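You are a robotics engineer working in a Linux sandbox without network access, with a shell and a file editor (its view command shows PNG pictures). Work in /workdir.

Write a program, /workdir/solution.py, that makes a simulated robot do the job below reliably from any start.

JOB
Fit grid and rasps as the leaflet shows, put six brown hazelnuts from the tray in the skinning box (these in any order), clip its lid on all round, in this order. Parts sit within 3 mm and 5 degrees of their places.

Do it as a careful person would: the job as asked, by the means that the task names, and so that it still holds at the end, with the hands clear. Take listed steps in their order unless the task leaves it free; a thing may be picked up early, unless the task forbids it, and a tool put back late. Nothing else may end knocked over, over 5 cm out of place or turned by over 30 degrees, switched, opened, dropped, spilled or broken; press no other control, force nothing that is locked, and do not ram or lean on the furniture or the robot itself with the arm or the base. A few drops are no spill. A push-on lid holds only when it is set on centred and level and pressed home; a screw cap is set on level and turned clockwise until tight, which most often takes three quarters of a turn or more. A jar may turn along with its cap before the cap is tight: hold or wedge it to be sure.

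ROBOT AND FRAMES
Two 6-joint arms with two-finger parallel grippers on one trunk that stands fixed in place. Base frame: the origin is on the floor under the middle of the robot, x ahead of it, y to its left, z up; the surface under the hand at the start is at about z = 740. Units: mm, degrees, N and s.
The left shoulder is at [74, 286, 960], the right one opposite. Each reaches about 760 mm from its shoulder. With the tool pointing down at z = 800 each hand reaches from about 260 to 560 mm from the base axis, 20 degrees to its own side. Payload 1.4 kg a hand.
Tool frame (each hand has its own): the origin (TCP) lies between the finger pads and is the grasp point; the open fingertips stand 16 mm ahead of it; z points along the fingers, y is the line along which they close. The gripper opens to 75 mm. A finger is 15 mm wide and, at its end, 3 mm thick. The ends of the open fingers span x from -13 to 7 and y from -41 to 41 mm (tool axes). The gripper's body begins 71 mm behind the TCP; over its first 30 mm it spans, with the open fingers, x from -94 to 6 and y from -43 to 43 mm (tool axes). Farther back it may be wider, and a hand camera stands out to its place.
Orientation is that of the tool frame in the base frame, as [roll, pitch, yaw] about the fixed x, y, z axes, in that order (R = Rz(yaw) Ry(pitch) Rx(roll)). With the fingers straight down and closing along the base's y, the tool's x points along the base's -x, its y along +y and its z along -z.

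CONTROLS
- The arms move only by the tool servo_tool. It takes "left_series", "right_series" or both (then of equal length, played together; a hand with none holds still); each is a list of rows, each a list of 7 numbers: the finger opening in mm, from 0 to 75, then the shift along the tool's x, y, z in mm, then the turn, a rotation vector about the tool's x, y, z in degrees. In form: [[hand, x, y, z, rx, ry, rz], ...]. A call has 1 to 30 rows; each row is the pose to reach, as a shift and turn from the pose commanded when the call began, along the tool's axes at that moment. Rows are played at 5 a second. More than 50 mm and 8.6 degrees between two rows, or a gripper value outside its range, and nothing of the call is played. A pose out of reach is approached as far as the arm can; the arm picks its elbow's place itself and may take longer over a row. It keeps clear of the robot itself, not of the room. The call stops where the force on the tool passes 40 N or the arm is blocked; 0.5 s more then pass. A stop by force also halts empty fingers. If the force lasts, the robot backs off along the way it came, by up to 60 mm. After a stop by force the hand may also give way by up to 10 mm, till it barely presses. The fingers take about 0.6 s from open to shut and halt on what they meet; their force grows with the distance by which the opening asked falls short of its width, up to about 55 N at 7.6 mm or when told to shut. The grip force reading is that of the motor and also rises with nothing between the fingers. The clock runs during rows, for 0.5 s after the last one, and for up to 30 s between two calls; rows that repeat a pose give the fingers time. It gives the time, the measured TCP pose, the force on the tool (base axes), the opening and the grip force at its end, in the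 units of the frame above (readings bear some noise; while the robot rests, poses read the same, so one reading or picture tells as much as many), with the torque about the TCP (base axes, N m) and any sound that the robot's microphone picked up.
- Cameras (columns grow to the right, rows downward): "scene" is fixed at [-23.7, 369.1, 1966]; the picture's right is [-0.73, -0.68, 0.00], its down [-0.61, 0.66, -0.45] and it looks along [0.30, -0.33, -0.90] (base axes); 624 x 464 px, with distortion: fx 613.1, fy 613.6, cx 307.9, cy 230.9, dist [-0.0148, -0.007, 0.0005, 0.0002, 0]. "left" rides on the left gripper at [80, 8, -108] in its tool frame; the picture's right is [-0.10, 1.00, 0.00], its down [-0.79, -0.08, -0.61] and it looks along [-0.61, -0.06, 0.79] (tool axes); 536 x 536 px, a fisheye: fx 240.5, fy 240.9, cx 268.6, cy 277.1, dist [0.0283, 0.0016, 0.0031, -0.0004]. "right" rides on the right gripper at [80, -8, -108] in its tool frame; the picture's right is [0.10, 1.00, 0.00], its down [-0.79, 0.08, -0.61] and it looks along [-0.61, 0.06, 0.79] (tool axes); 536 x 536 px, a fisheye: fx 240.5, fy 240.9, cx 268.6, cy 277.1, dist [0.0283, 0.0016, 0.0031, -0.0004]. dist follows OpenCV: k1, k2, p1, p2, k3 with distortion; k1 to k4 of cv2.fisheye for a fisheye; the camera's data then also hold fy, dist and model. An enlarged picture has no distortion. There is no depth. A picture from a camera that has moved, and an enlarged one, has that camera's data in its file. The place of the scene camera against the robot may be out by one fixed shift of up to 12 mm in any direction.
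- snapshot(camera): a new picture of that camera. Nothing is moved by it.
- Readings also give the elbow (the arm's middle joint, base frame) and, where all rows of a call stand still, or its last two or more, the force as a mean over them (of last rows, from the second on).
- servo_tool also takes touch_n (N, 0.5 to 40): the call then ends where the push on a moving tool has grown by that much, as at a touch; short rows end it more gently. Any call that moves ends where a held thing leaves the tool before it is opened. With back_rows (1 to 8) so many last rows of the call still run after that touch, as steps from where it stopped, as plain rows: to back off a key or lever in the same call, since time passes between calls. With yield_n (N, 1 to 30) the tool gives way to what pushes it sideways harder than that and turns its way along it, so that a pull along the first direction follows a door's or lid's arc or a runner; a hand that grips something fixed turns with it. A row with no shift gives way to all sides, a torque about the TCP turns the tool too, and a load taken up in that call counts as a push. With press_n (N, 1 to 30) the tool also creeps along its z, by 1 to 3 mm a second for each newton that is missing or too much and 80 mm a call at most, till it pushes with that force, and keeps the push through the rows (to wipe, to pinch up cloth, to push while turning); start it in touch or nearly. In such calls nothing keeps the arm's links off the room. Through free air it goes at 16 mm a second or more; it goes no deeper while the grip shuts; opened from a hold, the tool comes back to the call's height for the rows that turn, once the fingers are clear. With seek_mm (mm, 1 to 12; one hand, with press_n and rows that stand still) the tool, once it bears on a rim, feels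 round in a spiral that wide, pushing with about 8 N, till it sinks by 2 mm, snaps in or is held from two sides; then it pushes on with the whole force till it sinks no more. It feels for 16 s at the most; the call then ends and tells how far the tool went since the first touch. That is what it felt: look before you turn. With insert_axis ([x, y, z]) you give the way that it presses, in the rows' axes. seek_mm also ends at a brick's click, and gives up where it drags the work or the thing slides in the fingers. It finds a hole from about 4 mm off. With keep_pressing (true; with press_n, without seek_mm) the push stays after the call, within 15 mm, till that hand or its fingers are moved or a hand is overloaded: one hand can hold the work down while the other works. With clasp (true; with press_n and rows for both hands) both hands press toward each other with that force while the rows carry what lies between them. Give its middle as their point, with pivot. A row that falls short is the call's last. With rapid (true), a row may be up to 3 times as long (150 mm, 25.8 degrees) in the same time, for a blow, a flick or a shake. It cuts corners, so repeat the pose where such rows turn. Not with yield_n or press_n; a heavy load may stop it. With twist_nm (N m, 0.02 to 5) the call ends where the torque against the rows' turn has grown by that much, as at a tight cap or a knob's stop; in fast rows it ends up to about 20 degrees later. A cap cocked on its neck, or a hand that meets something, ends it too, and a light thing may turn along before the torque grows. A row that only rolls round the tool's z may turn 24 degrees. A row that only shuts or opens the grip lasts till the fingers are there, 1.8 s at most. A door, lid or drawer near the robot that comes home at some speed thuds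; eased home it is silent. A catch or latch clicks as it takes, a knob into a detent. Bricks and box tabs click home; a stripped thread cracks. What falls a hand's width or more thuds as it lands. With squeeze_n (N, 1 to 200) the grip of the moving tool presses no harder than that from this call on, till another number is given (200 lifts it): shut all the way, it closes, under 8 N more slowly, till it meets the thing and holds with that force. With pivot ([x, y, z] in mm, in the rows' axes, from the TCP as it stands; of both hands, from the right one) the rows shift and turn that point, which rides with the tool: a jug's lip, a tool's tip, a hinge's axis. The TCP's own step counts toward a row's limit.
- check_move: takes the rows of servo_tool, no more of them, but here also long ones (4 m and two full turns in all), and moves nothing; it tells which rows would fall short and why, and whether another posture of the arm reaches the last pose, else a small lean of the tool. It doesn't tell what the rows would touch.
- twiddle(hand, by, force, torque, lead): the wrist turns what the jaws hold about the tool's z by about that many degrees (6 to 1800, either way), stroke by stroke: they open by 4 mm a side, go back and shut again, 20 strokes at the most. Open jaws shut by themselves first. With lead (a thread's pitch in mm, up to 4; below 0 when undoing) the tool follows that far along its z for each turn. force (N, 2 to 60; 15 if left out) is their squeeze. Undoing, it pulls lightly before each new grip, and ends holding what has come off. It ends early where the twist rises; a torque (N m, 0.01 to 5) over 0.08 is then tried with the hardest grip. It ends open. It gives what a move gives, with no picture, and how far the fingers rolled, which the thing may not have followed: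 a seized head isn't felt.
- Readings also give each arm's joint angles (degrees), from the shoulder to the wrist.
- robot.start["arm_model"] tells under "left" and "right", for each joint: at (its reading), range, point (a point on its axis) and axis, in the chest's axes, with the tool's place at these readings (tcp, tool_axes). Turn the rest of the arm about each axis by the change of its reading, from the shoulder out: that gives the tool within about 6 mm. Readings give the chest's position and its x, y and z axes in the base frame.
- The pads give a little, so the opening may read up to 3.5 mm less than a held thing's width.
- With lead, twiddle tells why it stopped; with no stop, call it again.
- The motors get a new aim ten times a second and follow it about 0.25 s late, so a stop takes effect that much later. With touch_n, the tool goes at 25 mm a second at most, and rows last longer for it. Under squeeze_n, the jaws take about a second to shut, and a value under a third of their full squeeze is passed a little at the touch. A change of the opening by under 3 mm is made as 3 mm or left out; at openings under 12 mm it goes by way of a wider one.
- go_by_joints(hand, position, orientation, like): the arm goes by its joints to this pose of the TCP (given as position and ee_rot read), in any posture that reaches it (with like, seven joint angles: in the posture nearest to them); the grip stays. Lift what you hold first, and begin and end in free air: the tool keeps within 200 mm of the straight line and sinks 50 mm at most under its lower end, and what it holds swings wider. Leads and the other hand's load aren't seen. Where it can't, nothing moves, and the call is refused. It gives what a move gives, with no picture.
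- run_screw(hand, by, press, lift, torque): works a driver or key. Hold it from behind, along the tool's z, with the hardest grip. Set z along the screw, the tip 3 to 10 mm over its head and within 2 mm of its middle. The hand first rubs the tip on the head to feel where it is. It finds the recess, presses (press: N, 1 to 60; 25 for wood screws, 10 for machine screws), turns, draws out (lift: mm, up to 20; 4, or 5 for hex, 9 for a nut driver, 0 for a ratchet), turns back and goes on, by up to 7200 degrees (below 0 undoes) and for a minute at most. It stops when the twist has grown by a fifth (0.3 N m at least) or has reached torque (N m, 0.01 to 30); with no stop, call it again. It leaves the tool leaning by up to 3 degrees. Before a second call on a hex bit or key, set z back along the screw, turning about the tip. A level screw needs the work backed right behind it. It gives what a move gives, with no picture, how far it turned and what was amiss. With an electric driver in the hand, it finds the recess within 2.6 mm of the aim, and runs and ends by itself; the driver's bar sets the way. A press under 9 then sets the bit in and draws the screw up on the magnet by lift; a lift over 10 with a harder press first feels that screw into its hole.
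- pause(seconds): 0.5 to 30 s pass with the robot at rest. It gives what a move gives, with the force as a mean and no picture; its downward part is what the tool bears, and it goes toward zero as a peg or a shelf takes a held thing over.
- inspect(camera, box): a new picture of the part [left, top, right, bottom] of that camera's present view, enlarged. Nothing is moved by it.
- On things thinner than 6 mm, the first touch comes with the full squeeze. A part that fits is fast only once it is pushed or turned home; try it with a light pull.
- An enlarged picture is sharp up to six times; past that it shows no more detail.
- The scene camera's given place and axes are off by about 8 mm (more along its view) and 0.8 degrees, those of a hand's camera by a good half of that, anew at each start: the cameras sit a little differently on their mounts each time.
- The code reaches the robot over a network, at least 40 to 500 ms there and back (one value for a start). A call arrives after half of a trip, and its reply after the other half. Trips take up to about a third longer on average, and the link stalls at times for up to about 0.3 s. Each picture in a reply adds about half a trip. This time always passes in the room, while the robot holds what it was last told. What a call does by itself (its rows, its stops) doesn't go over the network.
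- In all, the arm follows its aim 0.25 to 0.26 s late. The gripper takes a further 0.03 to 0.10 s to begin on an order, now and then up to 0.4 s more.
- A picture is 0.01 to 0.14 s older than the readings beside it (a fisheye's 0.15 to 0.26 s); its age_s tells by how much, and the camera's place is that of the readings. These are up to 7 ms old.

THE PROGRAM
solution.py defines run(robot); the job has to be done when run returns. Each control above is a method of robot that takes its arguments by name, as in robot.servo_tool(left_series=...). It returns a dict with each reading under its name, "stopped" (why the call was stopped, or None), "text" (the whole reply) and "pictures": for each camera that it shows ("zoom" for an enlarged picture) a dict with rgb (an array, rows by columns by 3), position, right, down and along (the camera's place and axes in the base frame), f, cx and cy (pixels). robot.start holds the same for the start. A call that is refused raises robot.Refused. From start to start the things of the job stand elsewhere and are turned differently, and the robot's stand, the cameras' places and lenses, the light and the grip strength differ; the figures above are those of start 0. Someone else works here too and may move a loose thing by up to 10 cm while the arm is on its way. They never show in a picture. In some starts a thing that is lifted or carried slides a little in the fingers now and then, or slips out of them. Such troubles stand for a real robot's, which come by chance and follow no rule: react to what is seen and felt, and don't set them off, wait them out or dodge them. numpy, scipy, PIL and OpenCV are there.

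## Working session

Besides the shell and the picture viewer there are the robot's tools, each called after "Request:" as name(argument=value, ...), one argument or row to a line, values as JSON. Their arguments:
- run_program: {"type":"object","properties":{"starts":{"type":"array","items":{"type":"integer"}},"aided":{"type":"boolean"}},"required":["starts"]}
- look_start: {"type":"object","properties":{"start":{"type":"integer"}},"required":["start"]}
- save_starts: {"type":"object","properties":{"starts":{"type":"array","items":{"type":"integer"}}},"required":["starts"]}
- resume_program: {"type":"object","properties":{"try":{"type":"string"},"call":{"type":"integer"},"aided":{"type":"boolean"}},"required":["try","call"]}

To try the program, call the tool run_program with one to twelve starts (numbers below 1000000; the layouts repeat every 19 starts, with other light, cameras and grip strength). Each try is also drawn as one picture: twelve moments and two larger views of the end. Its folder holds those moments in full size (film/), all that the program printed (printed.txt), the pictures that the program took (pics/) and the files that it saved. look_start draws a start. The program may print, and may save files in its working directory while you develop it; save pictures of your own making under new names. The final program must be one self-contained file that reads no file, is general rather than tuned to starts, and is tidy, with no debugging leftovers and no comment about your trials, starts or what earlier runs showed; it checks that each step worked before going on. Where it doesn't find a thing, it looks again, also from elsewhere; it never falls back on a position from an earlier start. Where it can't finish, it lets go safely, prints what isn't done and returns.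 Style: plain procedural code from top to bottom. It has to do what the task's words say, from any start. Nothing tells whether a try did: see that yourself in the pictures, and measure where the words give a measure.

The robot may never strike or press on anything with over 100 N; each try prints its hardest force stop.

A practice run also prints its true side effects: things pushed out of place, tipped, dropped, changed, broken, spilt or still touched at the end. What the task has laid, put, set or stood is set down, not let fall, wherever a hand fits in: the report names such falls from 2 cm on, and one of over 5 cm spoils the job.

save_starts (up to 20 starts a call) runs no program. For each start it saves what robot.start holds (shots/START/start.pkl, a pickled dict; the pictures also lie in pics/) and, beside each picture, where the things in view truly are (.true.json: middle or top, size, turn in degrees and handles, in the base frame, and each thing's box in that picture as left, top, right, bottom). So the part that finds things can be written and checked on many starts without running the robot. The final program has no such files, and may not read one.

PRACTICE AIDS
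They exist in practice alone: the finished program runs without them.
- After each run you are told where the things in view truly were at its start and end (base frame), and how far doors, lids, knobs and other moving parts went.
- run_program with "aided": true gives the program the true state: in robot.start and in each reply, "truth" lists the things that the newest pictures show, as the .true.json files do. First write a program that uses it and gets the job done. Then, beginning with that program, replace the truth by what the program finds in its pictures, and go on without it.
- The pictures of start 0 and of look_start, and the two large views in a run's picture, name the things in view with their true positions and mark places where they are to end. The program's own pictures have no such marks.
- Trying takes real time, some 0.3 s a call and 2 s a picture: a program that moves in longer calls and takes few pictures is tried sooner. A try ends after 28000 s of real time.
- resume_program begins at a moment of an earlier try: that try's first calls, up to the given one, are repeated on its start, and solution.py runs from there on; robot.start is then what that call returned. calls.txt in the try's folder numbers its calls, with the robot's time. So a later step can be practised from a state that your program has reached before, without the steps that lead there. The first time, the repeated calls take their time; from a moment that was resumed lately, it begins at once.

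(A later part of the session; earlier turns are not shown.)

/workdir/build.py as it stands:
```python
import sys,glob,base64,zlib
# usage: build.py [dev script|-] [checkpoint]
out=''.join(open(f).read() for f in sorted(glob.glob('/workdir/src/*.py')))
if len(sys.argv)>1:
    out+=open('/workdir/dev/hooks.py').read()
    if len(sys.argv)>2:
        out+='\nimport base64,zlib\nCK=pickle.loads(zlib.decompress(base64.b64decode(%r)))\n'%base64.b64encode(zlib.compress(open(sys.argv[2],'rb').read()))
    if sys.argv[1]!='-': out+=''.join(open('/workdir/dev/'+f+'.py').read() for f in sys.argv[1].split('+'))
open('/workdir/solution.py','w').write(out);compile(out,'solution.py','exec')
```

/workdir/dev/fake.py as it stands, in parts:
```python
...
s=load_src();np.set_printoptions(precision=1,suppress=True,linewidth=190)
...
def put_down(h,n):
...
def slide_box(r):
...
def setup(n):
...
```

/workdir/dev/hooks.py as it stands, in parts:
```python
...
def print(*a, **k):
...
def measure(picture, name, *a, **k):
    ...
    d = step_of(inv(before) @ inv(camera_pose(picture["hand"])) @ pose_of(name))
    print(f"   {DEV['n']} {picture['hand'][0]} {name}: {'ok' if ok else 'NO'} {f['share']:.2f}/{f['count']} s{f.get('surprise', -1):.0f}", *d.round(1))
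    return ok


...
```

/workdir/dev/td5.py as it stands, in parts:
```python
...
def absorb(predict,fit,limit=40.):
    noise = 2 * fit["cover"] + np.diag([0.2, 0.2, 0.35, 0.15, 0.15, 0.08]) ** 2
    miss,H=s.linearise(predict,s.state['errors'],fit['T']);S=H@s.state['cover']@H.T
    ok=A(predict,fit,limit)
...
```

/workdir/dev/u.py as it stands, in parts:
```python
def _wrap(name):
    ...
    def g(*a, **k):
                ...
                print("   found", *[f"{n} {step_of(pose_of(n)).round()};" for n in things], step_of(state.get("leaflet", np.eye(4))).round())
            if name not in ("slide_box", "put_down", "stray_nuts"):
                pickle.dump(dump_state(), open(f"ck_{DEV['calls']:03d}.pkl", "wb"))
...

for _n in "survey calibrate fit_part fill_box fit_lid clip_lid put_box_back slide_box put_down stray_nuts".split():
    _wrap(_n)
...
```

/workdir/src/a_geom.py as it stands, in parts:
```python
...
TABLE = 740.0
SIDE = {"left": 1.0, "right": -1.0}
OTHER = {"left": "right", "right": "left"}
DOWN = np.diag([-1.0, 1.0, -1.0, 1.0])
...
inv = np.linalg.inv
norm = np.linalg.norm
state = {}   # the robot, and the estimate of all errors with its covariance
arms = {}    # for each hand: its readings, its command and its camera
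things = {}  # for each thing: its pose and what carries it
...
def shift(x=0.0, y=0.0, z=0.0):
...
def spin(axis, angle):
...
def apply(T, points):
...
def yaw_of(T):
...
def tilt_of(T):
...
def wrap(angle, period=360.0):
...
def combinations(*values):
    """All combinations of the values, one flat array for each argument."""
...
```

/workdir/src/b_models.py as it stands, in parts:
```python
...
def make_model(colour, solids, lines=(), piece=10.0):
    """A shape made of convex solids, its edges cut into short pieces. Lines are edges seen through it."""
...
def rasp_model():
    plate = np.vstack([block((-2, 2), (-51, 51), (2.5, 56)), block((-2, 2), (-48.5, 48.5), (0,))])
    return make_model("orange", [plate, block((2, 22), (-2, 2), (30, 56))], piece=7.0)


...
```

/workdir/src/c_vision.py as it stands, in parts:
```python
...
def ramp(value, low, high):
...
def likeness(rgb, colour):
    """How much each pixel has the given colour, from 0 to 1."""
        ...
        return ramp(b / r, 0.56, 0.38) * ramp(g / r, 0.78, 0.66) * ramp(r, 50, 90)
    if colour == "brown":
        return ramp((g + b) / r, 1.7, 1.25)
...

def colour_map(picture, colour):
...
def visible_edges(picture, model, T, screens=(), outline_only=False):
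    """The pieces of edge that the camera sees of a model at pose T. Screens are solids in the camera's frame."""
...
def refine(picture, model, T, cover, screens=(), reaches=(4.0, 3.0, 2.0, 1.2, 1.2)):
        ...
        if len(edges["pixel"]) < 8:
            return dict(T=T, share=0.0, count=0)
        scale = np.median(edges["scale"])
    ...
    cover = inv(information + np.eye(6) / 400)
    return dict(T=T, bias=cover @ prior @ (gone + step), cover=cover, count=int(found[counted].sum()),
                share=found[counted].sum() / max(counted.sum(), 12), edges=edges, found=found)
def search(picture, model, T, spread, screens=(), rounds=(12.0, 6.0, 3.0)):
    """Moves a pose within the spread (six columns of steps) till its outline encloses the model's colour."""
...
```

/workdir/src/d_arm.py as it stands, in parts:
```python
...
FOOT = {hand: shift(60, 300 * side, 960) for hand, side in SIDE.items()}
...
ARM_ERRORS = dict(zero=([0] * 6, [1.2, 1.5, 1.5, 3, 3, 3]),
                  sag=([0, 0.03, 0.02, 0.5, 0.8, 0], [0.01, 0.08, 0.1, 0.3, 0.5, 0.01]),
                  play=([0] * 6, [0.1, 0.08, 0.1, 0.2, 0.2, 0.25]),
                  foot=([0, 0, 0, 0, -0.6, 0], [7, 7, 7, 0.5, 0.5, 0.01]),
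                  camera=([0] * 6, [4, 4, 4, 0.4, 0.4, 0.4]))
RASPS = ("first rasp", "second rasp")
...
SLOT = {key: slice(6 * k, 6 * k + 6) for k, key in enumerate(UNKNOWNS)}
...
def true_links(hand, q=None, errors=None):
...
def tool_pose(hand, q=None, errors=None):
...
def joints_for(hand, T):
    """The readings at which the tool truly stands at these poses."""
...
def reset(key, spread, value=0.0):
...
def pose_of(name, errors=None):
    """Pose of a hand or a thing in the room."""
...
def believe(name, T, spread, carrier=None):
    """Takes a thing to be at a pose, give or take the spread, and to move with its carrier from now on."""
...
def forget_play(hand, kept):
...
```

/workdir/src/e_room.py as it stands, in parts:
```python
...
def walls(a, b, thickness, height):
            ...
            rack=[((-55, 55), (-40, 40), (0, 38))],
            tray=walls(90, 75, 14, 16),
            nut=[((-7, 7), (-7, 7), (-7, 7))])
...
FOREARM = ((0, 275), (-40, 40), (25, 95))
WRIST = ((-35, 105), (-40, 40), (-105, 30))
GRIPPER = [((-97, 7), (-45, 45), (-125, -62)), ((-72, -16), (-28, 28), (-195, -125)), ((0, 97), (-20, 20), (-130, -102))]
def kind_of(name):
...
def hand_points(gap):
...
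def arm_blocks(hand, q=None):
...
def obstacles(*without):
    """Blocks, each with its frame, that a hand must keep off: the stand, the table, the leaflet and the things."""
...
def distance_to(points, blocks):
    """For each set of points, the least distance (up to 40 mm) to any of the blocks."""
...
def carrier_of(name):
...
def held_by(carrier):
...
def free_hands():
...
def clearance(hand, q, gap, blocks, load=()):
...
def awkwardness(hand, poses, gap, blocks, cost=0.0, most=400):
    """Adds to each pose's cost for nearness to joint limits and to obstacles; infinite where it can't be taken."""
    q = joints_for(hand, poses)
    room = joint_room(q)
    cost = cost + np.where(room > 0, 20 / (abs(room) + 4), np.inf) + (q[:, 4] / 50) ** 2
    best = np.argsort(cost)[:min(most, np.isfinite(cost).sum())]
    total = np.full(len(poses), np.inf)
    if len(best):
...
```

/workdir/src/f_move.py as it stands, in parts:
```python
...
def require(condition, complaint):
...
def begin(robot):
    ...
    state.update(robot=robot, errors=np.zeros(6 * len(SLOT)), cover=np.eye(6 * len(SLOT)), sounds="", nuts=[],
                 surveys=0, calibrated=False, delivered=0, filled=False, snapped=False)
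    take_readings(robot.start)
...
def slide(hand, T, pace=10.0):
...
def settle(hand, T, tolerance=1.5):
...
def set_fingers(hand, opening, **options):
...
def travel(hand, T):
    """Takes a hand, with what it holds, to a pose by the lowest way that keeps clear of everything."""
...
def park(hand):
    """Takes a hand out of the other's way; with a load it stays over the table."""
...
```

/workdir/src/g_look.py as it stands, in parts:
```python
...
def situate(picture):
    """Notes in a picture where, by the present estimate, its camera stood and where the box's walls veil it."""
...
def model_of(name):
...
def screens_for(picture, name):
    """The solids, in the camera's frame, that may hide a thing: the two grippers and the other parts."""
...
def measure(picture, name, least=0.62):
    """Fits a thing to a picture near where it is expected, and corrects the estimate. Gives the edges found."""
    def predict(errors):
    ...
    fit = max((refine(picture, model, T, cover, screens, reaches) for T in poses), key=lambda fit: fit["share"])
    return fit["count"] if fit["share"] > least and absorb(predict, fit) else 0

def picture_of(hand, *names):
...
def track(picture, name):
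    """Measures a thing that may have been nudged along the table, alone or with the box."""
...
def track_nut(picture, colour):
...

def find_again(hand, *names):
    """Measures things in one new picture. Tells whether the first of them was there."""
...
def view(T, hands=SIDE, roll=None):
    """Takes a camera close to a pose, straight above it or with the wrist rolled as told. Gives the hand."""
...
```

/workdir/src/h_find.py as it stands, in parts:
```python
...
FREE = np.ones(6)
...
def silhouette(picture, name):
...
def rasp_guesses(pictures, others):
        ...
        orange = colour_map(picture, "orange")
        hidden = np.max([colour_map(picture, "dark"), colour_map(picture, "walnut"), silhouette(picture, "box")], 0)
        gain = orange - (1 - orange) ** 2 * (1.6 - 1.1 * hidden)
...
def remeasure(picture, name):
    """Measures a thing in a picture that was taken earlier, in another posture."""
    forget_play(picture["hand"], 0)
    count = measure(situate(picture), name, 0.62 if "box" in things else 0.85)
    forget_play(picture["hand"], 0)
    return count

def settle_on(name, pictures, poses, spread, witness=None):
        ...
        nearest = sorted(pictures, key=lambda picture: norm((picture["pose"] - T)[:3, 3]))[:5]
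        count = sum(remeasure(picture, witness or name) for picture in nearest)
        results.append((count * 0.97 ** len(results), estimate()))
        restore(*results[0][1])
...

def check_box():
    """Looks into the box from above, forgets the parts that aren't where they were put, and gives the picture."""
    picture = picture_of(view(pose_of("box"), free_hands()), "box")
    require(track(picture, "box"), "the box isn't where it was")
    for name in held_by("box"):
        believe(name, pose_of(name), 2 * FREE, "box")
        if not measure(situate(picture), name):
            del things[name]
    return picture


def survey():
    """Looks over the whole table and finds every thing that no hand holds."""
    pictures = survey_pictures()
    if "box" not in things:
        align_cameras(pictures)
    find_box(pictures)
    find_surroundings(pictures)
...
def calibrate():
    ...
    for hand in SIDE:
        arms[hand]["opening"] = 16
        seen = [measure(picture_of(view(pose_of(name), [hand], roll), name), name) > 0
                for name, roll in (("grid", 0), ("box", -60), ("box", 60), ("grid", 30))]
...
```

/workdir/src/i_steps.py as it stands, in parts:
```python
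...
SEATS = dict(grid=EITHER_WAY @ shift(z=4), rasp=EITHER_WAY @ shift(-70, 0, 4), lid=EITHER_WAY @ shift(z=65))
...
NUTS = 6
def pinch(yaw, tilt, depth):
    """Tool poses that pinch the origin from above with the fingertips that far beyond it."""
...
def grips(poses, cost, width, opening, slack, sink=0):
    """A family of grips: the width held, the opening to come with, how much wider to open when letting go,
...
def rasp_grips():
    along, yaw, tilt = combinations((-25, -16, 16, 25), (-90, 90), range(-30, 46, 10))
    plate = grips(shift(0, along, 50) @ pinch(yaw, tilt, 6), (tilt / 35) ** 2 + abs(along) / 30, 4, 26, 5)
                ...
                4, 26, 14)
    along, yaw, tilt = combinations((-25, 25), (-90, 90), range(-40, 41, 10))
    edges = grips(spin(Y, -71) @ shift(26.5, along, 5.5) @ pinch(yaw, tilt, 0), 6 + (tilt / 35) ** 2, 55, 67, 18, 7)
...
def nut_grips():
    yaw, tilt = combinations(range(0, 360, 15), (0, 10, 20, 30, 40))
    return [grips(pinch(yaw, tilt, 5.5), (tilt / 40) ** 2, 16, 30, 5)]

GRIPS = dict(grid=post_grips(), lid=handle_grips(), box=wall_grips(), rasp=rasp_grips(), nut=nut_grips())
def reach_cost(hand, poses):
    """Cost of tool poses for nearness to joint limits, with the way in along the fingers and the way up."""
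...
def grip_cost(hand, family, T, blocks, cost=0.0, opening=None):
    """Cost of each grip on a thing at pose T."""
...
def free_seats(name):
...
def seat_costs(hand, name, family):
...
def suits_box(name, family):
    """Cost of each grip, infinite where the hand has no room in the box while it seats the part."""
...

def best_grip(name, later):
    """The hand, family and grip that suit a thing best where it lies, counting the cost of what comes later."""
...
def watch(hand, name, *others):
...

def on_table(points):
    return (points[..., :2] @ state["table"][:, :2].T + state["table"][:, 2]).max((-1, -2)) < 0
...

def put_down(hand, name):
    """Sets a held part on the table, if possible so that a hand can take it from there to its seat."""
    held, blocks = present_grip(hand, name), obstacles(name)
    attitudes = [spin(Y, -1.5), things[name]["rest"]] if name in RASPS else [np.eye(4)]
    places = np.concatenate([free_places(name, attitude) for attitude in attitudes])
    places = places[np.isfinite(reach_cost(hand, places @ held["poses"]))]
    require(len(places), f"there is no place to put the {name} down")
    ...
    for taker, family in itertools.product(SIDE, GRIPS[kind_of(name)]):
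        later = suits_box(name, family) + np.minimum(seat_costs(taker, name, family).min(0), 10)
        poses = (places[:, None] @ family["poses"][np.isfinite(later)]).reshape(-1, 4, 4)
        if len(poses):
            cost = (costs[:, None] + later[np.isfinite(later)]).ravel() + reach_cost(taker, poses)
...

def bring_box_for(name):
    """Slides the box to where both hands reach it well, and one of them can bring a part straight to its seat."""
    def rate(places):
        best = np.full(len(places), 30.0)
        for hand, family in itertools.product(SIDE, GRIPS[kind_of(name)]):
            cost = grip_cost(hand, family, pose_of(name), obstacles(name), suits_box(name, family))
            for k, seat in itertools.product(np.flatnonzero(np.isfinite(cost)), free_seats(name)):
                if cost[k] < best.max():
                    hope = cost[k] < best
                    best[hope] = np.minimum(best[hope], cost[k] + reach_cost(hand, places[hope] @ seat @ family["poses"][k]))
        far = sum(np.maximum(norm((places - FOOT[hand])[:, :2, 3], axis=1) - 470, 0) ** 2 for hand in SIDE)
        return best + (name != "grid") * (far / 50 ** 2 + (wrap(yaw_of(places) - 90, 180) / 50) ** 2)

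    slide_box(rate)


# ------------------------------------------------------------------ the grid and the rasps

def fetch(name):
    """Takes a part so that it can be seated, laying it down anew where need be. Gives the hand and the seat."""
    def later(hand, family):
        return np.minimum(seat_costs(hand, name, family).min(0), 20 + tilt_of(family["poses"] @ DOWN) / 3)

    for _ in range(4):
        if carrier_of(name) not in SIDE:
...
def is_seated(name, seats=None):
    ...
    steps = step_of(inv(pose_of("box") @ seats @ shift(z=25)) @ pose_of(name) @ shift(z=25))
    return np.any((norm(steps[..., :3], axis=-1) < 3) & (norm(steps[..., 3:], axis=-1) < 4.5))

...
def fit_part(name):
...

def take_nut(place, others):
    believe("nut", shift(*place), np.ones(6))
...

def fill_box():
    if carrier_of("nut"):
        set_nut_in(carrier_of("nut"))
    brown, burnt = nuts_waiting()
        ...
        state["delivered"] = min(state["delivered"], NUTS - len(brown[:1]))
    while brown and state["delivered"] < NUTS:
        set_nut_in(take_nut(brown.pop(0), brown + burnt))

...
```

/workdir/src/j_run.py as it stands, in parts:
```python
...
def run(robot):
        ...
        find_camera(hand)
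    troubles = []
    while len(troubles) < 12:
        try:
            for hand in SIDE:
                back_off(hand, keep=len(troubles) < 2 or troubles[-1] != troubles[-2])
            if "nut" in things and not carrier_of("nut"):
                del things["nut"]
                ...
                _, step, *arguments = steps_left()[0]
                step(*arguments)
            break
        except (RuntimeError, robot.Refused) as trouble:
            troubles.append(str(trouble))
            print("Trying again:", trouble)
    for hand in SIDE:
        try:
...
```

View /workdir/v/a.png

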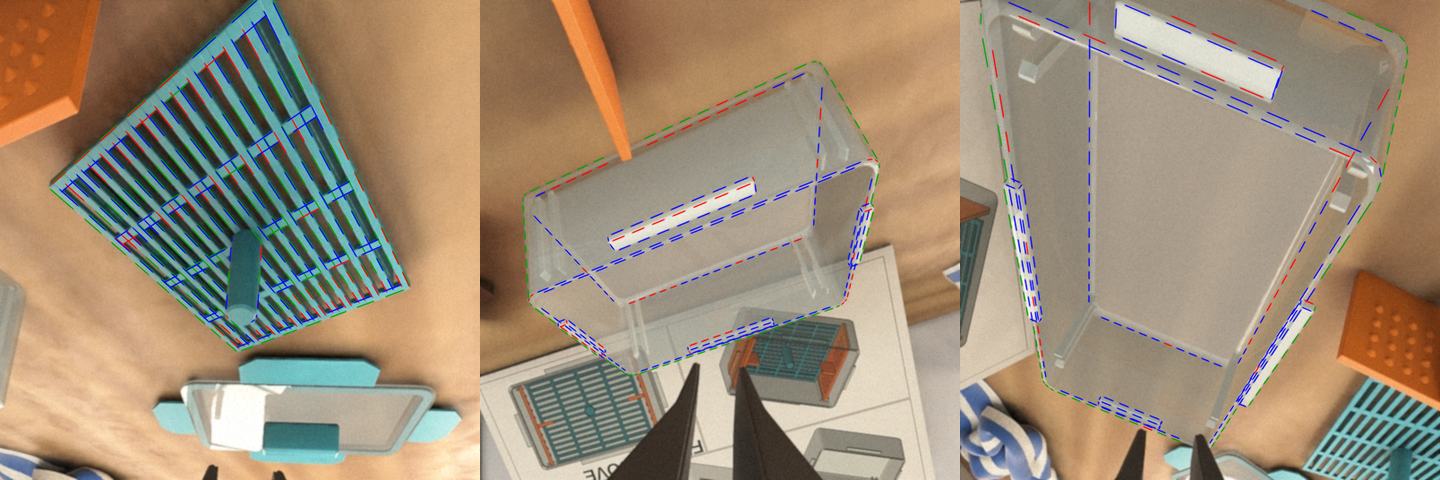

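```bash
cd /workdir && cat > dev/ed.py <<'E'
def ed(p,*pairs):
    p='/workdir/src/'+p+'.py' if '/' not in p else p
    t=open(p).read()
    for a,b in zip(pairs[::2],pairs[1::2]):
        assert t.count(a)==1,(p,t.count(a),a)
        t=t.replace(a,b)
    open(p,'w').write(t)
def fn(p,name,new):
    import re
    p='/workdir/src/'+p+'.py';t=open(p).read()
    m=re.search(rf'^def {name}\(.*?(?=\n\n\n|\n*\Z)',t,re.S|re.M);assert m,name
    t=t[:m.start()]+new.strip('\n')+t[m.end():] if new else t[:m.start()-3]+t[m.end():]
    open(p,'w').write(t)
E
cd dev && python3 - <<'E'
from ed import *
ed('c_vision','''    if colour == "brown":''','''    if colour == "glare":
        return ramp(r, 235, 252) * ramp(b / r, 0.9, 0.8)
    if colour == "warm":
        return np.maximum(likeness(rgb, "orange"), 0.6 * likeness(rgb, "glare"))
    if colour == "brown":''',
'''count=int(found[counted].sum()),''','''merit=found.sum() * found.mean() ** 2,''','share=0.0, count=0)','share=0.0)')
ed('b_models','make_model("orange"','make_model("warm"')
ed('d_arm','''    noise = 2 * fit["cover"] + np.diag([0.2, 0.2, 0.35, 0.15, 0.15, 0.08]) ** 2
''','''    afar = (norm(fit["T"][:3, 3]) / 300) ** 3 * np.diag([1, 1, 1, 0.2, 0.2, 0.2])
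    noise = 2 * fit["cover"] + np.diag([0.2, 0.2, 0.35, 0.15, 0.15, 0.08]) ** 2 + afar ** 2
''')
ed('g_look','Gives the edges found."""','Gives the fit\'s merit."""','return fit["count"] if','return fit["merit"] if')
fn('g_look','find_again','''
def is_hidden(picture, name):
    T = inv(picture["pose"]) @ pose_of(name)
    return len(visible_edges(picture, model_of(name), T, screens_for(picture, name), True)["pixel"]) < 14


def find_again(hand, *names):
    """Measures things in one new picture. Tells whether the first of them is there, as far as can be seen."""
    picture = picture_of(hand, *names)
    if names == ("nut",):
        return any(track_nut(picture, colour) for colour in ("brown", "reddish"))
    return [track(picture, name) for name in names][0] or is_hidden(picture, names[0])
''')
ed('e_room','''    best = np.argsort(cost)[:min(most, np.isfinite(cost).sum())]
''','''    cost = cost + np.random.default_rng(state["setbacks"]).uniform(0, max(0, state["setbacks"] - 1), len(cost))
    best = np.argsort(cost)[:min(most, np.isfinite(cost).sum())]
''','''; infinite where it can't be taken."""''','''; infinite where it can't be taken.
    After repeated setbacks chance is added, so that the same way isn't tried again."""''','walls(90, 75, 14, 16)','walls(90, 75, 10, 16)')
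ed('f_move','surveys=0, calibrated','surveys=0, setbacks=0, calibrated')
ed('h_find','''np.max([colour_map(picture, "dark"), colour_map(picture, "walnut"), silhouette(picture, "box")], 0)''',
'''np.max([silhouette(picture, "box")] + [colour_map(picture, c) for c in ("dark", "walnut", "glare")], 0)''',
'''    count = measure(situate(picture), name, 0.62 if "box" in things else 0.85)
    forget_play(picture["hand"], 0)
    return count''','''    merit = measure(situate(picture), name, 0.62 if "box" in things else 0.85)
    forget_play(picture["hand"], 0)
    return merit''','''        count = sum(remeasure(picture, witness or name) for picture in nearest)
        results.append((count *''','''        merit = sum(remeasure(picture, witness or name) for picture in nearest)
        results.append((merit *''',
'''        arms[hand]["opening"] = 16
''','''        for kind in ("zero", "sag", "foot"):
            reset((hand, kind), ARM_ERRORS[kind][1], state["errors"][SLOT[hand, kind]])
        arms[hand]["opening"] = 16
''')
fn('h_find','check_box','''
def check_box():
    """Looks into the box, from more sides if need be, and forgets the parts that aren't where they were put."""
    pictures, missing = [], set(held_by("box"))
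    for name in held_by("box"):
        seats = [pose_of("box") @ seat for seat in SEATS[kind_of(name)] if is_seated(name, seat)]
        believe(name, seats[0] if seats else pose_of(name), 2 * FREE, "box")
    for roll in (None, 60, -60):
        pictures.append(picture_of(view(pose_of("box"), free_hands(), roll), "box"))
        require(track(pictures[-1], "box"), "the box isn't where it was")
        missing -= {name for name in held_by("box") if measure(situate(pictures[-1]), name)}
        if not missing and all(is_seated(name) for name in held_by("box")):
            break
    for name in missing:
        del things[name]
    return pictures[0]
''')
fn('i_steps','take','''
def close_on(name, hand, family, grip):
    """Closes in on a thing, looking twice on the way, and shuts the fingers on it."""
    arms[hand]["opening"] = family["opening"]
    travel(hand, pose_of(name) @ grip @ shift(z=-50))
    require(find_again(hand, name), f"the {name} isn't where it was")
    slide(hand, pose_of(name) @ grip @ shift(z=-24))
    require(find_again(hand, name), f"the {name} isn't where it was")
    settle(hand, pose_of(name) @ grip)
    if family["sink"]:
        slide(hand, shift(z=-family["sink"]) @ pose_of(name) @ grip)
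    set_fingers(hand, 0, squeeze_n=20 if name == "nut" else 200)
    arms[hand].update(width=arms[hand]["gap"], slack=family["slack"])
    require(abs(arms[hand]["gap"] + 0.7 - family["width"]) < 2.6 + family["width"] / 20, f"the {name} was missed")


def take(name, later):
    """Grips a thing with the hand that suits best, and gives that hand."""
    choice = best_grip(name, later)
    require(choice, f"no hand can get at the {name}")
    park(OTHER[choice[0]])
    close_on(name, *choice)
    return choice[0]
''')
ed('i_steps','''def on_table(points):''','''def hand_over(hand, name):
    """Passes a held part to the other hand, in a grip that suits its seat. Tells whether there was a way to."""
    taker, choices = OTHER[hand], []
    places = shift(*np.random.default_rng(0).uniform((300, -120, TABLE + 140), (460, 120, TABLE + 280), (6000, 3)).T)
    places[:, :3, :3] = Rotation.random(len(places), 0).as_matrix()
    offers = awkwardness(hand, carrying(hand, name, places), 75, obstacles(name), most=600)
    places, offers = places[np.isfinite(offers)], offers[np.isfinite(offers)]
    for family in [family for family in GRIPS[kind_of(name)] if not family["sink"]]:
        poses = pose_of(name) @ family["poses"]
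        apart = distance_to(apply(poses, hand_points(family["opening"])), arm_blocks(hand)[2:])
        later = suits_box(name, family) + np.minimum(seat_costs(taker, name, family).min(0), 20)
        later += np.where(apart > 12, 60 / np.maximum(apart, 12), np.inf) + 3 * poses[:, :3, 2] @ tool_pose(hand)[:3, 2]
        for grip, cost in zip(family["poses"][np.isfinite(later)], later[np.isfinite(later)]):
            costs = cost + offers + reach_cost(taker, places @ grip) + reach_cost(hand, carrying(hand, name, places))
            choices += [(costs[k], places[k], family, grip) for k in np.argsort(costs)[:5] if np.isfinite(costs[k])]
    for _, place, family, grip in sorted(choices, key=lambda choice: choice[0]):
        blocks = obstacles(name) + arm_blocks(hand, joints_for(hand, carrying(hand, name, place)))[:2]
        if clearance(taker, joints_for(taker, place @ grip @ shift(z=np.array([0, -50]))), 75, blocks).min() > 35:
            park(taker)
            travel(hand, carrying(hand, name, place))
            watch(hand, name)
            close_on(name, taker, family, grip)
            let_go(hand, taker)
            park(hand)
            watch(taker, name)
            return True
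    return False


def on_table(points):''',
'''        put_down(hand, name)
    raise''','''        if not hand_over(hand, name):
            put_down(hand, name)
    raise''','axis=-1) < 3) &','axis=-1) < 3.3) &',
'''    return [grips(pinch(yaw, tilt, 5.5), (tilt / 40) ** 2, 16, 30, 5)]''',
'''    return [grips(pinch(yaw, tilt, 5.5), (tilt / 40) ** 2, 16, 30, 5),
            grips(pinch(yaw, tilt, 3), 4 + (tilt / 40) ** 2, 16, 23, 5)]''')
fn('i_steps','take_nut','''
def take_nut(brown, burnt):
    """Takes the first brown nut that the fingers can get round; if there is none, they may push others aside."""
    def later(hand, family):
        return nut_spot(hand, [])[1] + 2 * (hand == "left")

    for crowd, k in itertools.product((brown + burnt, []), range(len(brown))):
        believe("nut", shift(*brown[k]), FREE)
        state["nuts"] = crowd[:k] + crowd[k + 1:]
        if best_grip("nut", later):
            break
    hand = take("nut", later)
    believe("nut", pose_of("nut"), FREE, hand)
    slide(hand, shift(z=30) @ tool_pose(hand))
    return hand
''')
ed('i_steps','''    while brown and state["delivered"] < NUTS:
        set_nut_in(take_nut(brown.pop(0), brown + burnt))''','''    if brown:
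        set_nut_in(take_nut(brown, burnt))''','''def fill_box():
''','''def fill_box():
    """Puts the next nut in, or finds by a count that all are in."""
''')
ed('j_run','''    troubles = []
    while len(troubles) < 12:
        try:
            for hand in SIDE:
                back_off(hand, keep=len(troubles) < 2 or troubles[-1] != troubles[-2])
''','''    for _ in range(20):
        try:
            for hand in SIDE:
                back_off(hand, keep=state["setbacks"] < 3)
''','''                step(*arguments)
            break
''','''                step(*arguments)
                state["setbacks"] = 0
''','''            troubles.append(str(trouble))
            print("Trying again:", trouble)
''','''            state["setbacks"] += 1
            print("Setback:", trouble)
        if state["setbacks"] in (0, 7):
            break
''')
ed('/workdir/dev/hooks.py',"{f['count']}","{f.get('merit',0):.0f}")
E
cat fake.py
```

```text
"""Kinematic dry run of the planner on the saved layouts: no physics, perfect vision."""
from util import *
import json,time,traceback
s=load_src();np.set_printoptions(precision=1,suppress=True,linewidth=190)
from scipy.spatial.transform import Rotation as Rot
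TN={"skinning box":"box","grid":"grid","skinning box lid":"lid","rasp plate":"rasp","plate rack":"rack","tray":"tray"}
def layout(n):
    out=[]
    for f in glob.glob(f'../shots/{n}/pics/*.true.json'):
        J=json.load(open(f));J=J if isinstance(J,list) else J.get('things')
        for t in J:
            if t['name'] in TN and not any(o['centre']==t['centre'] for o in out): out.append(t)
    return out
class Fake:
    Refused=ValueError
    def __init__(r,n): r.start=pickle.load(open(f'../shots/{n}/start.pkl','rb'));r.now=dict(r.start);r.rows=0;r.calls=0;r.width=0
    def servo_tool(r,**k):
        for h in s.SIDE:
            if h+'_series' in k:
                rows=np.array(k[h+'_series']);P=s.step_pose(np.vstack([np.zeros(6),rows[:,1:]]));d=s.step_of(s.inv(P[:-1])@P[1:])
                assert len(rows)<=30 and s.norm(d[:,:3],axis=1).max()<50 and s.norm(d[:,3:],axis=1).max()<8.6 and 0<=rows[:,0].min() and rows[:,0].max()<=75,d
                T=s.arms[h]['read']@P[-1];r.rows+=len(rows);r.calls+=1
                r.now.update({h+'_position':T[:3,3],h+'_ee_rot':Rot.from_matrix(T[:3,:3]).as_euler('xyz',degrees=True),h+'_finger_gap':rows[-1,0] or (r.now[h+'_finger_gap'] if s.arms[h]['opening']==0 else r.width)})
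        return dict(r.now,stopped=None,text='heard: snap')
s.take_picture=lambda h,*a,**k:dict(hand=h);s.measure=lambda *a,**k:True
_bg,_take,_pd=s.best_grip,s.take,s.put_down
def take(name,later):
    c=_bg(name,later)
    if c:
        hand,family,grip=c
        s.state['robot'].width=family['width']-.5;G=s.pose_of(name)@grip
        print(f"{name[:4]}:{hand[0]}w{family['width']}s{family['slack']}t{s.tilt_of(G@s.DOWN):.0f}",end=' ')
    return _take(name,later)
s.FRICTION=0*s.FRICTION;s.take=take;s.pushing=lambda h,T,f:s.joints_for(h,T)
def put_down(h,n):
    _pd(h,n);print('DOWN',s.pose_of(n)[:2,3].round(),s.tilt_of(s.pose_of(n)).round(),end=' ')
s.put_down=put_down
_sb=s.slide_box
def slide_box(r):
    B=s.pose_of('box');_sb(r)
    if abs(B-s.pose_of('box')).max()>.1:print('->',s.pose_of('box')[:2,3].round(),round(s.yaw_of(s.pose_of('box'))),end=' ')
s.slide_box=slide_box
def setup(n):
    s.begin(Fake(n));k=0
    for t in layout(n):
        name=TN[t['name']];T=s.shift(*t['centre'][:2],t['foot_top_z'][0])@s.spin(2,t['yaw'])
        if name=='rasp':
            name=s.RASPS[k];k+=1;T=T@s.spin(2,180)@s.shift(-10)
            if t['centre'][2]<760: T=s.shift(*t['centre'])@s.spin(2,t['yaw']+180)@s.spin(1,-90 if n==18 else 56)@s.shift(-10,0,-28);T[2,3]+=740-s.apply(T,s.MODELS['rasp']['corners'])[:,2].min()
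        s.believe(name,T,np.ones(6))
    P=np.vstack([s.apply(s.pose_of(k),s.thing_points(k)) for k in s.things])
    s.state.update(leaflet=s.shift(P[:,0].max()+10,0,740),table=s.ConvexHull(P[:,:2]).equations)
if __name__=='__main__':
  for n in map(int,sys.argv[1:]):
    setup(n);t0=time.time();print(n,end=' ')
    for f,a in ((s.fit_part,('grid',)),(s.fit_part,s.RASPS[:1]),(s.fit_part,s.RASPS[1:]),(s.fit_lid,()),(s.clip_lid,())):
        try: f(*a)
        except RuntimeError as e:
            print('**',f.__name__,e,[x.name for x in traceback.extract_tb(e.__traceback__)][2:-1],end=' ')
            for h in s.SIDE:
                for k in s.held_by(h): del s.things[k]
    print('| calls',s.state['robot'].calls,'rows',s.state['robot'].rows,'cpu %.0f'%(time.time()-t0),flush=True)
```

```bash
cd /workdir/dev && python3 - <<'E'
from ed import *
t=open('fake.py').read()
a=t.index('_bg,_take');b=t.index('def put_down')
t=t[:a]+'''_co,_pd,_ho=s.close_on,s.put_down,s.hand_over
def close_on(name,hand,family,grip):
    s.state['robot'].width=family['width']-.5;G=s.pose_of(name)@grip
    print(f"{name[:4]}:{hand[0]}w{family['width']}s{family['slack']}t{s.tilt_of(G@s.DOWN):.0f}",end=' ')
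    if s.carrier_of(name) in s.SIDE: print('OVER',G[:3,3].round(),'ang',np.degrees(np.arccos(G[:3,2]@s.tool_pose(s.OTHER[hand])[:3,2])).round(),end=' ')
    return _co(name,hand,family,grip)
s.FRICTION=0*s.FRICTION;s.close_on=close_on;s.pushing=lambda h,T,f:s.joints_for(h,T);s.situate=lambda p:p;s.sticks_out=lambda *a:False
'''+t[b:]
t=t.replace("-90 if n==18 else 56","56 if n==3 else -90").replace("t['centre'][2]<760","t['tilt']>40")
open('fake.py','w').write(t)
E
(python3 fake.py 3 11 & python3 fake.py 18 14; wait)
```

```text
18 grid:rw13s12t30 grid:rw13s12t30 -> [414. -36.] -90 firs:rw4s5t10 seco:rw4s14t30 DOWN [ 538. -205.] 90.0 seco:rw4s14t50 DOWN [ 391. -235.] 2.0 seco:rw4s14t33 lid:lw14s20t20 lid:lw14s20t20 -> [434. -16.] -30 | calls 146 rows 1196 cpu 16
3 grid:rw13s12t30 grid:rw13s12t30 -> [518. -32.] -82 firs:rw4s14t45 seco:rw55s18t18 DOWN [ 516. -298.] 56.0 seco:rw4s5t56 DOWN [ 385. -180.] 1.0 seco:rw4s14t21 lid:lw14s20t35 lid:lw14s20t40 -> [518. -12.] -22 | calls 148 rows 1227 cpu 18
14 grid:lw13s12t10 grid:lw13s12t0 -> [307. 126.] -83 firs:rw4s5t20 seco:rw4s14t35 lid:lw14s20t5 | calls 112 rows 1014 cpu 9
11 grid:lw13s12t20 grid:lw13s12t20 -> [371. 115.] -84 ** fit_part no hand can get at the first rasp ['fetch', 'take'] seco:rw4s5t20 lid:lw14s20t5 | calls 92 rows 824 cpu 8
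```

```bash
cd /workdir/dev && cat > th.py <<'E'
from fake import *
def ho(hand,name):
    def tr(fr,ev,arg):
        if fr.f_code.co_name!='hand_over':return
        def loc(fr,ev,arg):
            L=fr.f_locals
            if ev=='return':print('\nplaces',len(L['places']),'choices',len(L['choices']),'apart',(L['apart']>12).sum(),L['apart'].max(),'later',np.isfinite(L['later']).sum(),arg)
            return loc
        return loc
    sys.settrace(tr);r=_ho(hand,name);sys.settrace(None);return r
from fake import _ho
s.hand_over=ho
for n in map(int,sys.argv[1:]):
    setup(n);s.fit_part('grid');s.fit_part('first rasp');s.fit_part('second rasp');print()
E
python3 th.py 18 3
```

```text
grid:rw13s12t30 grid:rw13s12t30 -> [414. -36.] -90 firs:rw4s5t10 seco:rw4s14t30 
places 595 choices 0 apart 0 0.020568118737362973 later 0 False
DOWN [ 538. -205.] 90.0 seco:rw4s14t50 
places 595 choices 0 apart 0 0.11219829184215158 later 0 False
DOWN [ 391. -235.] 2.0 seco:rw4s14t33 
grid:rw13s12t30 grid:rw13s12t30 -> [518. -32.] -82 firs:rw4s14t45 seco:rw55s18t18 
places 599 choices 0 apart 0 0.017779011772111275 later 0 False
DOWN [ 516. -298.] 56.0 seco:rw4s5t56 
places 591 choices 0 apart 0 -2.83153599025915 later 0 False
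DOWN [ 385. -180.] 1.0 seco:rw4s14t21 
```

```bash
cd /workdir/dev && cat > th2.py <<'E'
from fake import *
setup(18);s.fit_part('grid');print();name='first rasp'
G=s.GRIPS['rasp'];ok=[np.isfinite(s.suits_box(name,f)) for f in G[:2]]
for f,o in zip(G,ok):print([ (int(p[1,3]),int(np.degrees(np.arcsin(p[0,2]))),int(np.degrees(np.arcsin(p[1,2]))),int(np.sign(p[0,0]+p[1,0]))) for p in f['poses'][o]])
for fi in (1,2):
    f=G[fi];s.arms['left']['gap']=f['width'];B=[b for _,b in s.arm_blocks('left')[2:]]
    for p in (f['poses'][:len(f['poses'])//2:4] if fi==1 else f['poses'][:18:2]):
        print(fi,p[:3,3].round(),'z',p[:3,2].round(1),'x',p[:3,0].round(1),[s.distance_to(s.apply(g['poses'][o],s.hand_points(op)),[(p,b) for b in B]).max().round() for g,o in zip(G,ok) for op in (26,16)])
E
python3 th2.py | sed 's/np.float64//g'
```

```text
grid:rw13s12t30 
[(-24, 0, -10, 1), (-22, 0, -20, 1), (-20, 0, -29, 1), (-24, 0, 0, -1), (-25, 0, 10, -1), (-27, 0, 20, -1), (-29, 0, 29, -1), (-18, 0, 10, 1), (-17, 0, 0, 1), (-15, 0, -10, 1), (-13, 0, -20, 1), (-11, 0, -29, 1), (-18, 0, 20, -1), (-20, 0, 29, -1), (18, 0, -20, 1), (20, 0, -29, 1), (18, 0, -10, -1), (17, 0, 0, -1), (15, 0, 10, -1), (13, 0, 20, -1), (11, 0, 29, -1), (24, 0, 0, 1), (25, 0, -10, 1), (27, 0, -20, 1), (29, 0, -29, 1), (24, 0, 10, -1), (22, 0, 20, -1), (20, 0, 29, -1)]
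[(0, -25, 0, -1), (0, -20, 0, -1), (0, -14, 0, -1), (0, -10, 0, -1), (0, -5, 0, -1), (0, 0, 0, -1), (0, 5, 0, -1), (0, 10, 0, -1), (0, 14, 0, -1), (0, 20, 0, -1), (0, -35, 0, 1), (0, -39, 0, 1), (0, -45, 0, 1), (0, -50, 0, 1), (0, -55, 0, 1), (0, -29, 0, -1), (0, -25, 0, -1), (0, -20, 0, -1), (0, -14, 0, -1), (0, -10, 0, -1), (0, -5, 0, -1), (0, 0, 0, -1), (0, 5, 0, -1), (0, 10, 0, -1), (0, 14, 0, -1), (0, 20, 0, -1), (0, 25, 0, -1), (0, 29, 0, -1), (0, 35, 0, -1), (0, 39, 0, -1), (0, 45, 0, -1), (0, 50, 0, -1), (0, -10, 0, 1), (0, -14, 0, 1), (0, -20, 0, 1), (0, -25, 0, 1), (0, -29, 0, 1), (0, -35, 0, 1), (0, -39, 0, 1), (0, -45, 0, 1)]
1 [21.  0. 38.] z [-0.8  0.   0.6] x [0.6 0.  0.8] [(6.0), (6.0), (-0.0), (-1.0)]
1 [23.  0. 41.] z [-0.9  0.   0.3] x [0.3 0.  0.9] [(6.0), (6.0), (-0.0), (-4.0)]
1 [24.  0. 44.] z [-1.  0. -0.] x [-0.  0.  1.] [(6.0), (6.0), (-0.0), (-5.0)]
1 [24.  0. 47.] z [-0.9  0.  -0.3] x [-0.3  0.   0.9] [(6.0), (6.0), (-0.0), (-5.0)]
1 [22.  0. 51.] z [-0.8  0.  -0.6] x [-0.6  0.   0.8] [(-2.0), (-2.0), (-1.0), (-5.0)]
1 [20.  0. 53.] z [-0.5  0.  -0.9] x [-0.9  0.   0.5] [(-9.0), (-9.0), (-6.0), (-6.0)]
1 [17.  0. 55.] z [-0.2  0.  -1. ] x [-1.   0.   0.2] [(-20.0), (-20.0), (-11.0), (-11.0)]
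1 [13.  0. 55.] z [ 0.2  0.  -1. ] x [-1.   0.  -0.2] [(-19.0), (-19.0), (-11.0), (-11.0)]
1 [20. -0. 53.] z [-0.6  0.  -0.8] x [ 0.8 -0.  -0.6] [(-24.0), (-24.0), (-10.0), (-10.0)]
1 [22. -0. 51.] z [-0.9  0.  -0.5] x [ 0.5 -0.  -0.9] [(-9.0), (-9.0), (-11.0), (-11.0)]
1 [24. -0. 48.] z [-1.   0.  -0.2] x [ 0.2 -0.  -1. ] [(-3.0), (-3.0), (-4.0), (-5.0)]
1 [24. -0. 44.] z [-1.   0.   0.2] x [-0.2  0.  -1. ] [(1.0), (1.0), (-0.0), (-5.0)]
1 [23. -0. 41.] z [-0.9  0.   0.5] x [-0.5  0.  -0.9] [(2.0), (4.0), (-0.0), (-5.0)]
1 [23.  0. 48.] z [-0.8  0.   0.6] x [0.6 0.  0.8] [(4.0), (4.0), (-0.0), (-5.0)]
2 [ -8. -36.  31.] z [ 0.7  0.6 -0.2] x [-0.6  0.8  0.2] [(26.0), (26.0), (6.0), (9.0)]
2 [-10. -31.  32.] z [ 0.9  0.3 -0.3] x [-0.3  0.9  0.1] [(29.0), (31.0), (4.0), (6.0)]
2 [-12. -26.  32.] z [ 0.9  0.  -0.3] x [-0.  1. -0.] [(30.0), (30.0), (2.0), (6.0)]
2 [-11. -20.  32.] z [ 0.9 -0.3 -0.3] x [ 0.3  0.9 -0.1] [(15.0), (17.0), (2.0), (6.0)]
2 [ -9. -15.  31.] z [ 0.7 -0.6 -0.2] x [ 0.6  0.8 -0.2] [(-5.0), (-2.0), (2.0), (5.0)]
2 [ -9. -16.  31.] z [ 0.8 -0.5 -0.3] x [-0.5 -0.9  0.2] [(-4.0), (-5.0), (-4.0), (-4.0)]
2 [-11. -21.  32.] z [ 0.9 -0.2 -0.3] x [-0.2 -1.   0.1] [(-8.0), (-7.0), (-0.0), (-2.0)]
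2 [-12. -27.  32.] z [ 0.9  0.2 -0.3] x [ 0.2 -1.  -0.1] [(-6.0), (-2.0), (3.0), (4.0)]
2 [-10. -32.  32.] z [ 0.8  0.5 -0.3] x [ 0.5 -0.9 -0.2] [(5.0), (7.0), (5.0), (7.0)]
```

```bash
cd /workdir/dev && python3 - <<'E'
from ed import *
fn('e_room','arm_blocks','''
def hand_blocks(tool, gap):
    slices = [np.linspace(finger[0], finger[3], 5)[k:k + 2].reshape(-1, 3)
              for finger in finger_sections(gap) for k in range(4)]
    return [(tool, sides) for sides in GRIPPER + [np.c_[part.min(0), part.max(0)] for part in slices]]


def arm_blocks(hand, q=None):
    elbow, forearm, _, tool = true_links(hand, q)
    return [(elbow, FOREARM), (forearm, WRIST)] + hand_blocks(tool, arms[hand]["gap"])
''')
ed('i_steps','20 + tilt_of(family["poses"] @ DOWN) / 3)','30 - room_left(family) / 2)',
'combinations((-25, -16, 16, 25), (-90, 90)','combinations((-32, -25, -16, 16, 25, 32), (-90, 90)',
'np.where(apart > 12, 60 / np.maximum(apart, 12), np.inf)','np.where(apart > 6, 80 / np.maximum(apart, 6), np.inf)',
'def best_grip(','''def room_left(family):
    """How much room each grip leaves the other hand at a rasp's upper edge."""
    hands = apply(family["poses"], hand_points(family["width"]))
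    takers = [hand_blocks(shift(0, 28 * side, 50) @ pinch(90 * side, 0, 6), 26) for side in (1, -1)]
    return np.minimum(np.max([distance_to(hands, blocks) for blocks in takers], 0), 20)


def best_grip(''')
E
(python3 fake.py 3 & python3 fake.py 18; wait)
```

```text
18 grid:rw13s12t30 grid:rw13s12t30 -> [414. -36.] -90 firs:rw4s5t10 seco:rw4s14t35 seco:lw4s5t70 OVER [ 321.  149. 1031.] ang 120.0 lid:lw14s20t20 lid:lw14s20t20 -> [434. -16.] -30 | calls 127 rows 1088 cpu 9
3 grid:rw13s12t30 grid:rw13s12t30 -> [518. -32.] -82 firs:rw4s14t45 seco:rw55s18t33 DOWN [ 546. -238.] 56.0 seco:rw4s5t61 DOWN [ 506. -297.] 1.0 seco:rw4s14t21 lid:lw14s20t35 lid:lw14s20t40 -> [518. -12.] -22 | calls 149 rows 1229 cpu 18
```

```bash
cd /workdir/dev && python3 - <<'E'
from ed import *
ed('i_steps','combinations((-25, 25), (-90, 90), range(-40, 41, 10))','combinations((-36, -20, 20, 36), (-90, 90), range(-40, 41, 10))',
'''        later = suits_box(name, family) + np.minimum(seat_costs(taker, name, family).min(0), 10)
        poses''','''        later = suits_box(name, family) + np.minimum(seat_costs(taker, name, family).min(0), 10)
        later = np.minimum(later, np.where(room_left(family) > 12, 20, np.inf))
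        poses''',
'''    attitudes = [spin(Y, -1.5), things[name]["rest"]] if name in RASPS else [np.eye(4)]
    places = np.concatenate([free_places(name, attitude) for attitude in attitudes])
''','''    rest = things[name]["rest"]
    places = free_places(name, rest if tilt_of(rest) > 45 else spin(Y, -1.5 * (name in RASPS)))
''')
E
(python3 th.py 3 & python3 fake.py 18; wait)
```

```text
18 grid:rw13s12t30 grid:rw13s12t30 -> [414. -36.] -90 firs:rw4s5t10 seco:rw4s14t35 seco:lw4s5t70 OVER [ 321.  149. 1031.] ang 120.0 lid:lw14s20t20 lid:lw14s20t20 -> [434. -16.] -30 | calls 127 rows 1088 cpu 10
grid:rw13s12t30 grid:rw13s12t30 -> [518. -32.] -82 firs:rw4s14t45 seco:rw55s18t33 seco:lw4s5t63 OVER [308. 141. 932.] ang 90.0 
places 591 choices 40 apart 0 4.576643959133719 later 0 True

places 588 choices 0 apart 0 2.5476884389892778 later 0 False
DOWN [415. -22.] 56.0 seco:rw4s5t57 
```

```bash
cd /workdir/dev && python3 - <<'E'
from ed import *
ed('i_steps','suits_box(name, family) + np.minimum(seat_costs(taker, name, family).min(0), 20)','family["cost"] + seat_costs(taker, name, family).min(0)')
ed('/workdir/dev/u.py','put_down stray_nuts"','put_down stray_nuts hand_over"','"put_down", "stray_nuts"','"put_down", "stray_nuts", "hand_over"')
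E
(python3 fake.py 3 & python3 fake.py 18; wait); cd ..; python3 build.py u
```

```text
18 grid:rw13s12t30 grid:rw13s12t30 -> [414. -36.] -90 firs:rw4s5t10 seco:rw4s14t35 seco:lw4s5t70 OVER [ 321.  149. 1031.] ang 120.0 lid:lw14s20t20 lid:lw14s20t20 -> [434. -16.] -30 | calls 127 rows 1088 cpu 10
3 grid:rw13s12t30 grid:rw13s12t30 -> [518. -32.] -82 firs:rw4s14t45 seco:rw55s18t33 DOWN [ 546. -238.] 56.0 seco:rw4s5t61 DOWN [ 606. -178.] 56.0 seco:rw4s5t61 DOWN [ 606. -178.] 56.0 seco:rw4s5t61 DOWN [ 606. -178.] 56.0 ** fit_part no grip brings the second rasp to its seat [] lid:lw14s20t35 lid:lw14s20t40 -> [518. -12.] -22 | calls 158 rows 1199 cpu 25
```

```bash
cd /workdir/dev && python3 - <<'E'
from ed import *
fn('i_steps','bring_box_for','''
def bring_box_for(name):
    """Slides the box to where a hand can bring a part straight to its seat, or else to where both hands get there."""
    def seating(places, hand, family, cost):
        best = np.full(len(places), 30.0)
        for k, seat in itertools.product(np.argsort(cost), free_seats(name)):
            hope = cost[k] < best
            if hope.any():
                poses = places[hope] @ seat @ family["poses"][k]
                best[hope] = np.minimum(best[hope], cost[k] + reach_cost(hand, poses))
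        return best

    def rate(places):
        best = np.min([seating(places, hand, family,
                               grip_cost(hand, family, pose_of(name), obstacles(name), suits_box(name, family)))
                       for hand in SIDE for family in families], 0)
        if best.min() == 30:
            best = sum(seating(places, hand, families[0], suits_box(name, families[0])) for hand in SIDE)
        far = sum(np.maximum(norm((places - FOOT[hand])[:, :2, 3], axis=1) - 470, 0) ** 2 for hand in SIDE)
        return best + (name != "grid") * (far / 50 ** 2 + (wrap(yaw_of(places) - 90, 180) / 50) ** 2)

    families = GRIPS[kind_of(name)]
    slide_box(rate)
''')
ed('i_steps','seat_costs(taker, name, family).min(0), 10)','seat_costs(taker, name, family).min(0), 20)')
E
(python3 fake.py 3 & python3 fake.py 18; wait); cd ..; python3 build.py u
```

```text
18 grid:rw13s12t30 grid:rw13s12t30 -> [414. -36.] -90 firs:rw4s5t10 seco:rw4s14t35 seco:lw4s5t70 OVER [ 321.  149. 1031.] ang 120.0 lid:lw14s20t20 lid:lw14s20t20 -> [434. -16.] -30 | calls 127 rows 1088 cpu 9
3 grid:rw13s12t30 grid:rw13s12t30 -> [518. -32.] -82 firs:rw4s14t45 grid:rw13s12t30 -> [558. -32.] -112 seco:rw55s18t33 seco:lw4s5t63 OVER [308. 141. 932.] ang 90.0 grid:rw13s12t30 -> [518. -32.] -67 lid:lw14s20t35 lid:lw14s20t35 -> [518. -12.] -22 | calls 148 rows 1294 cpu 11
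```

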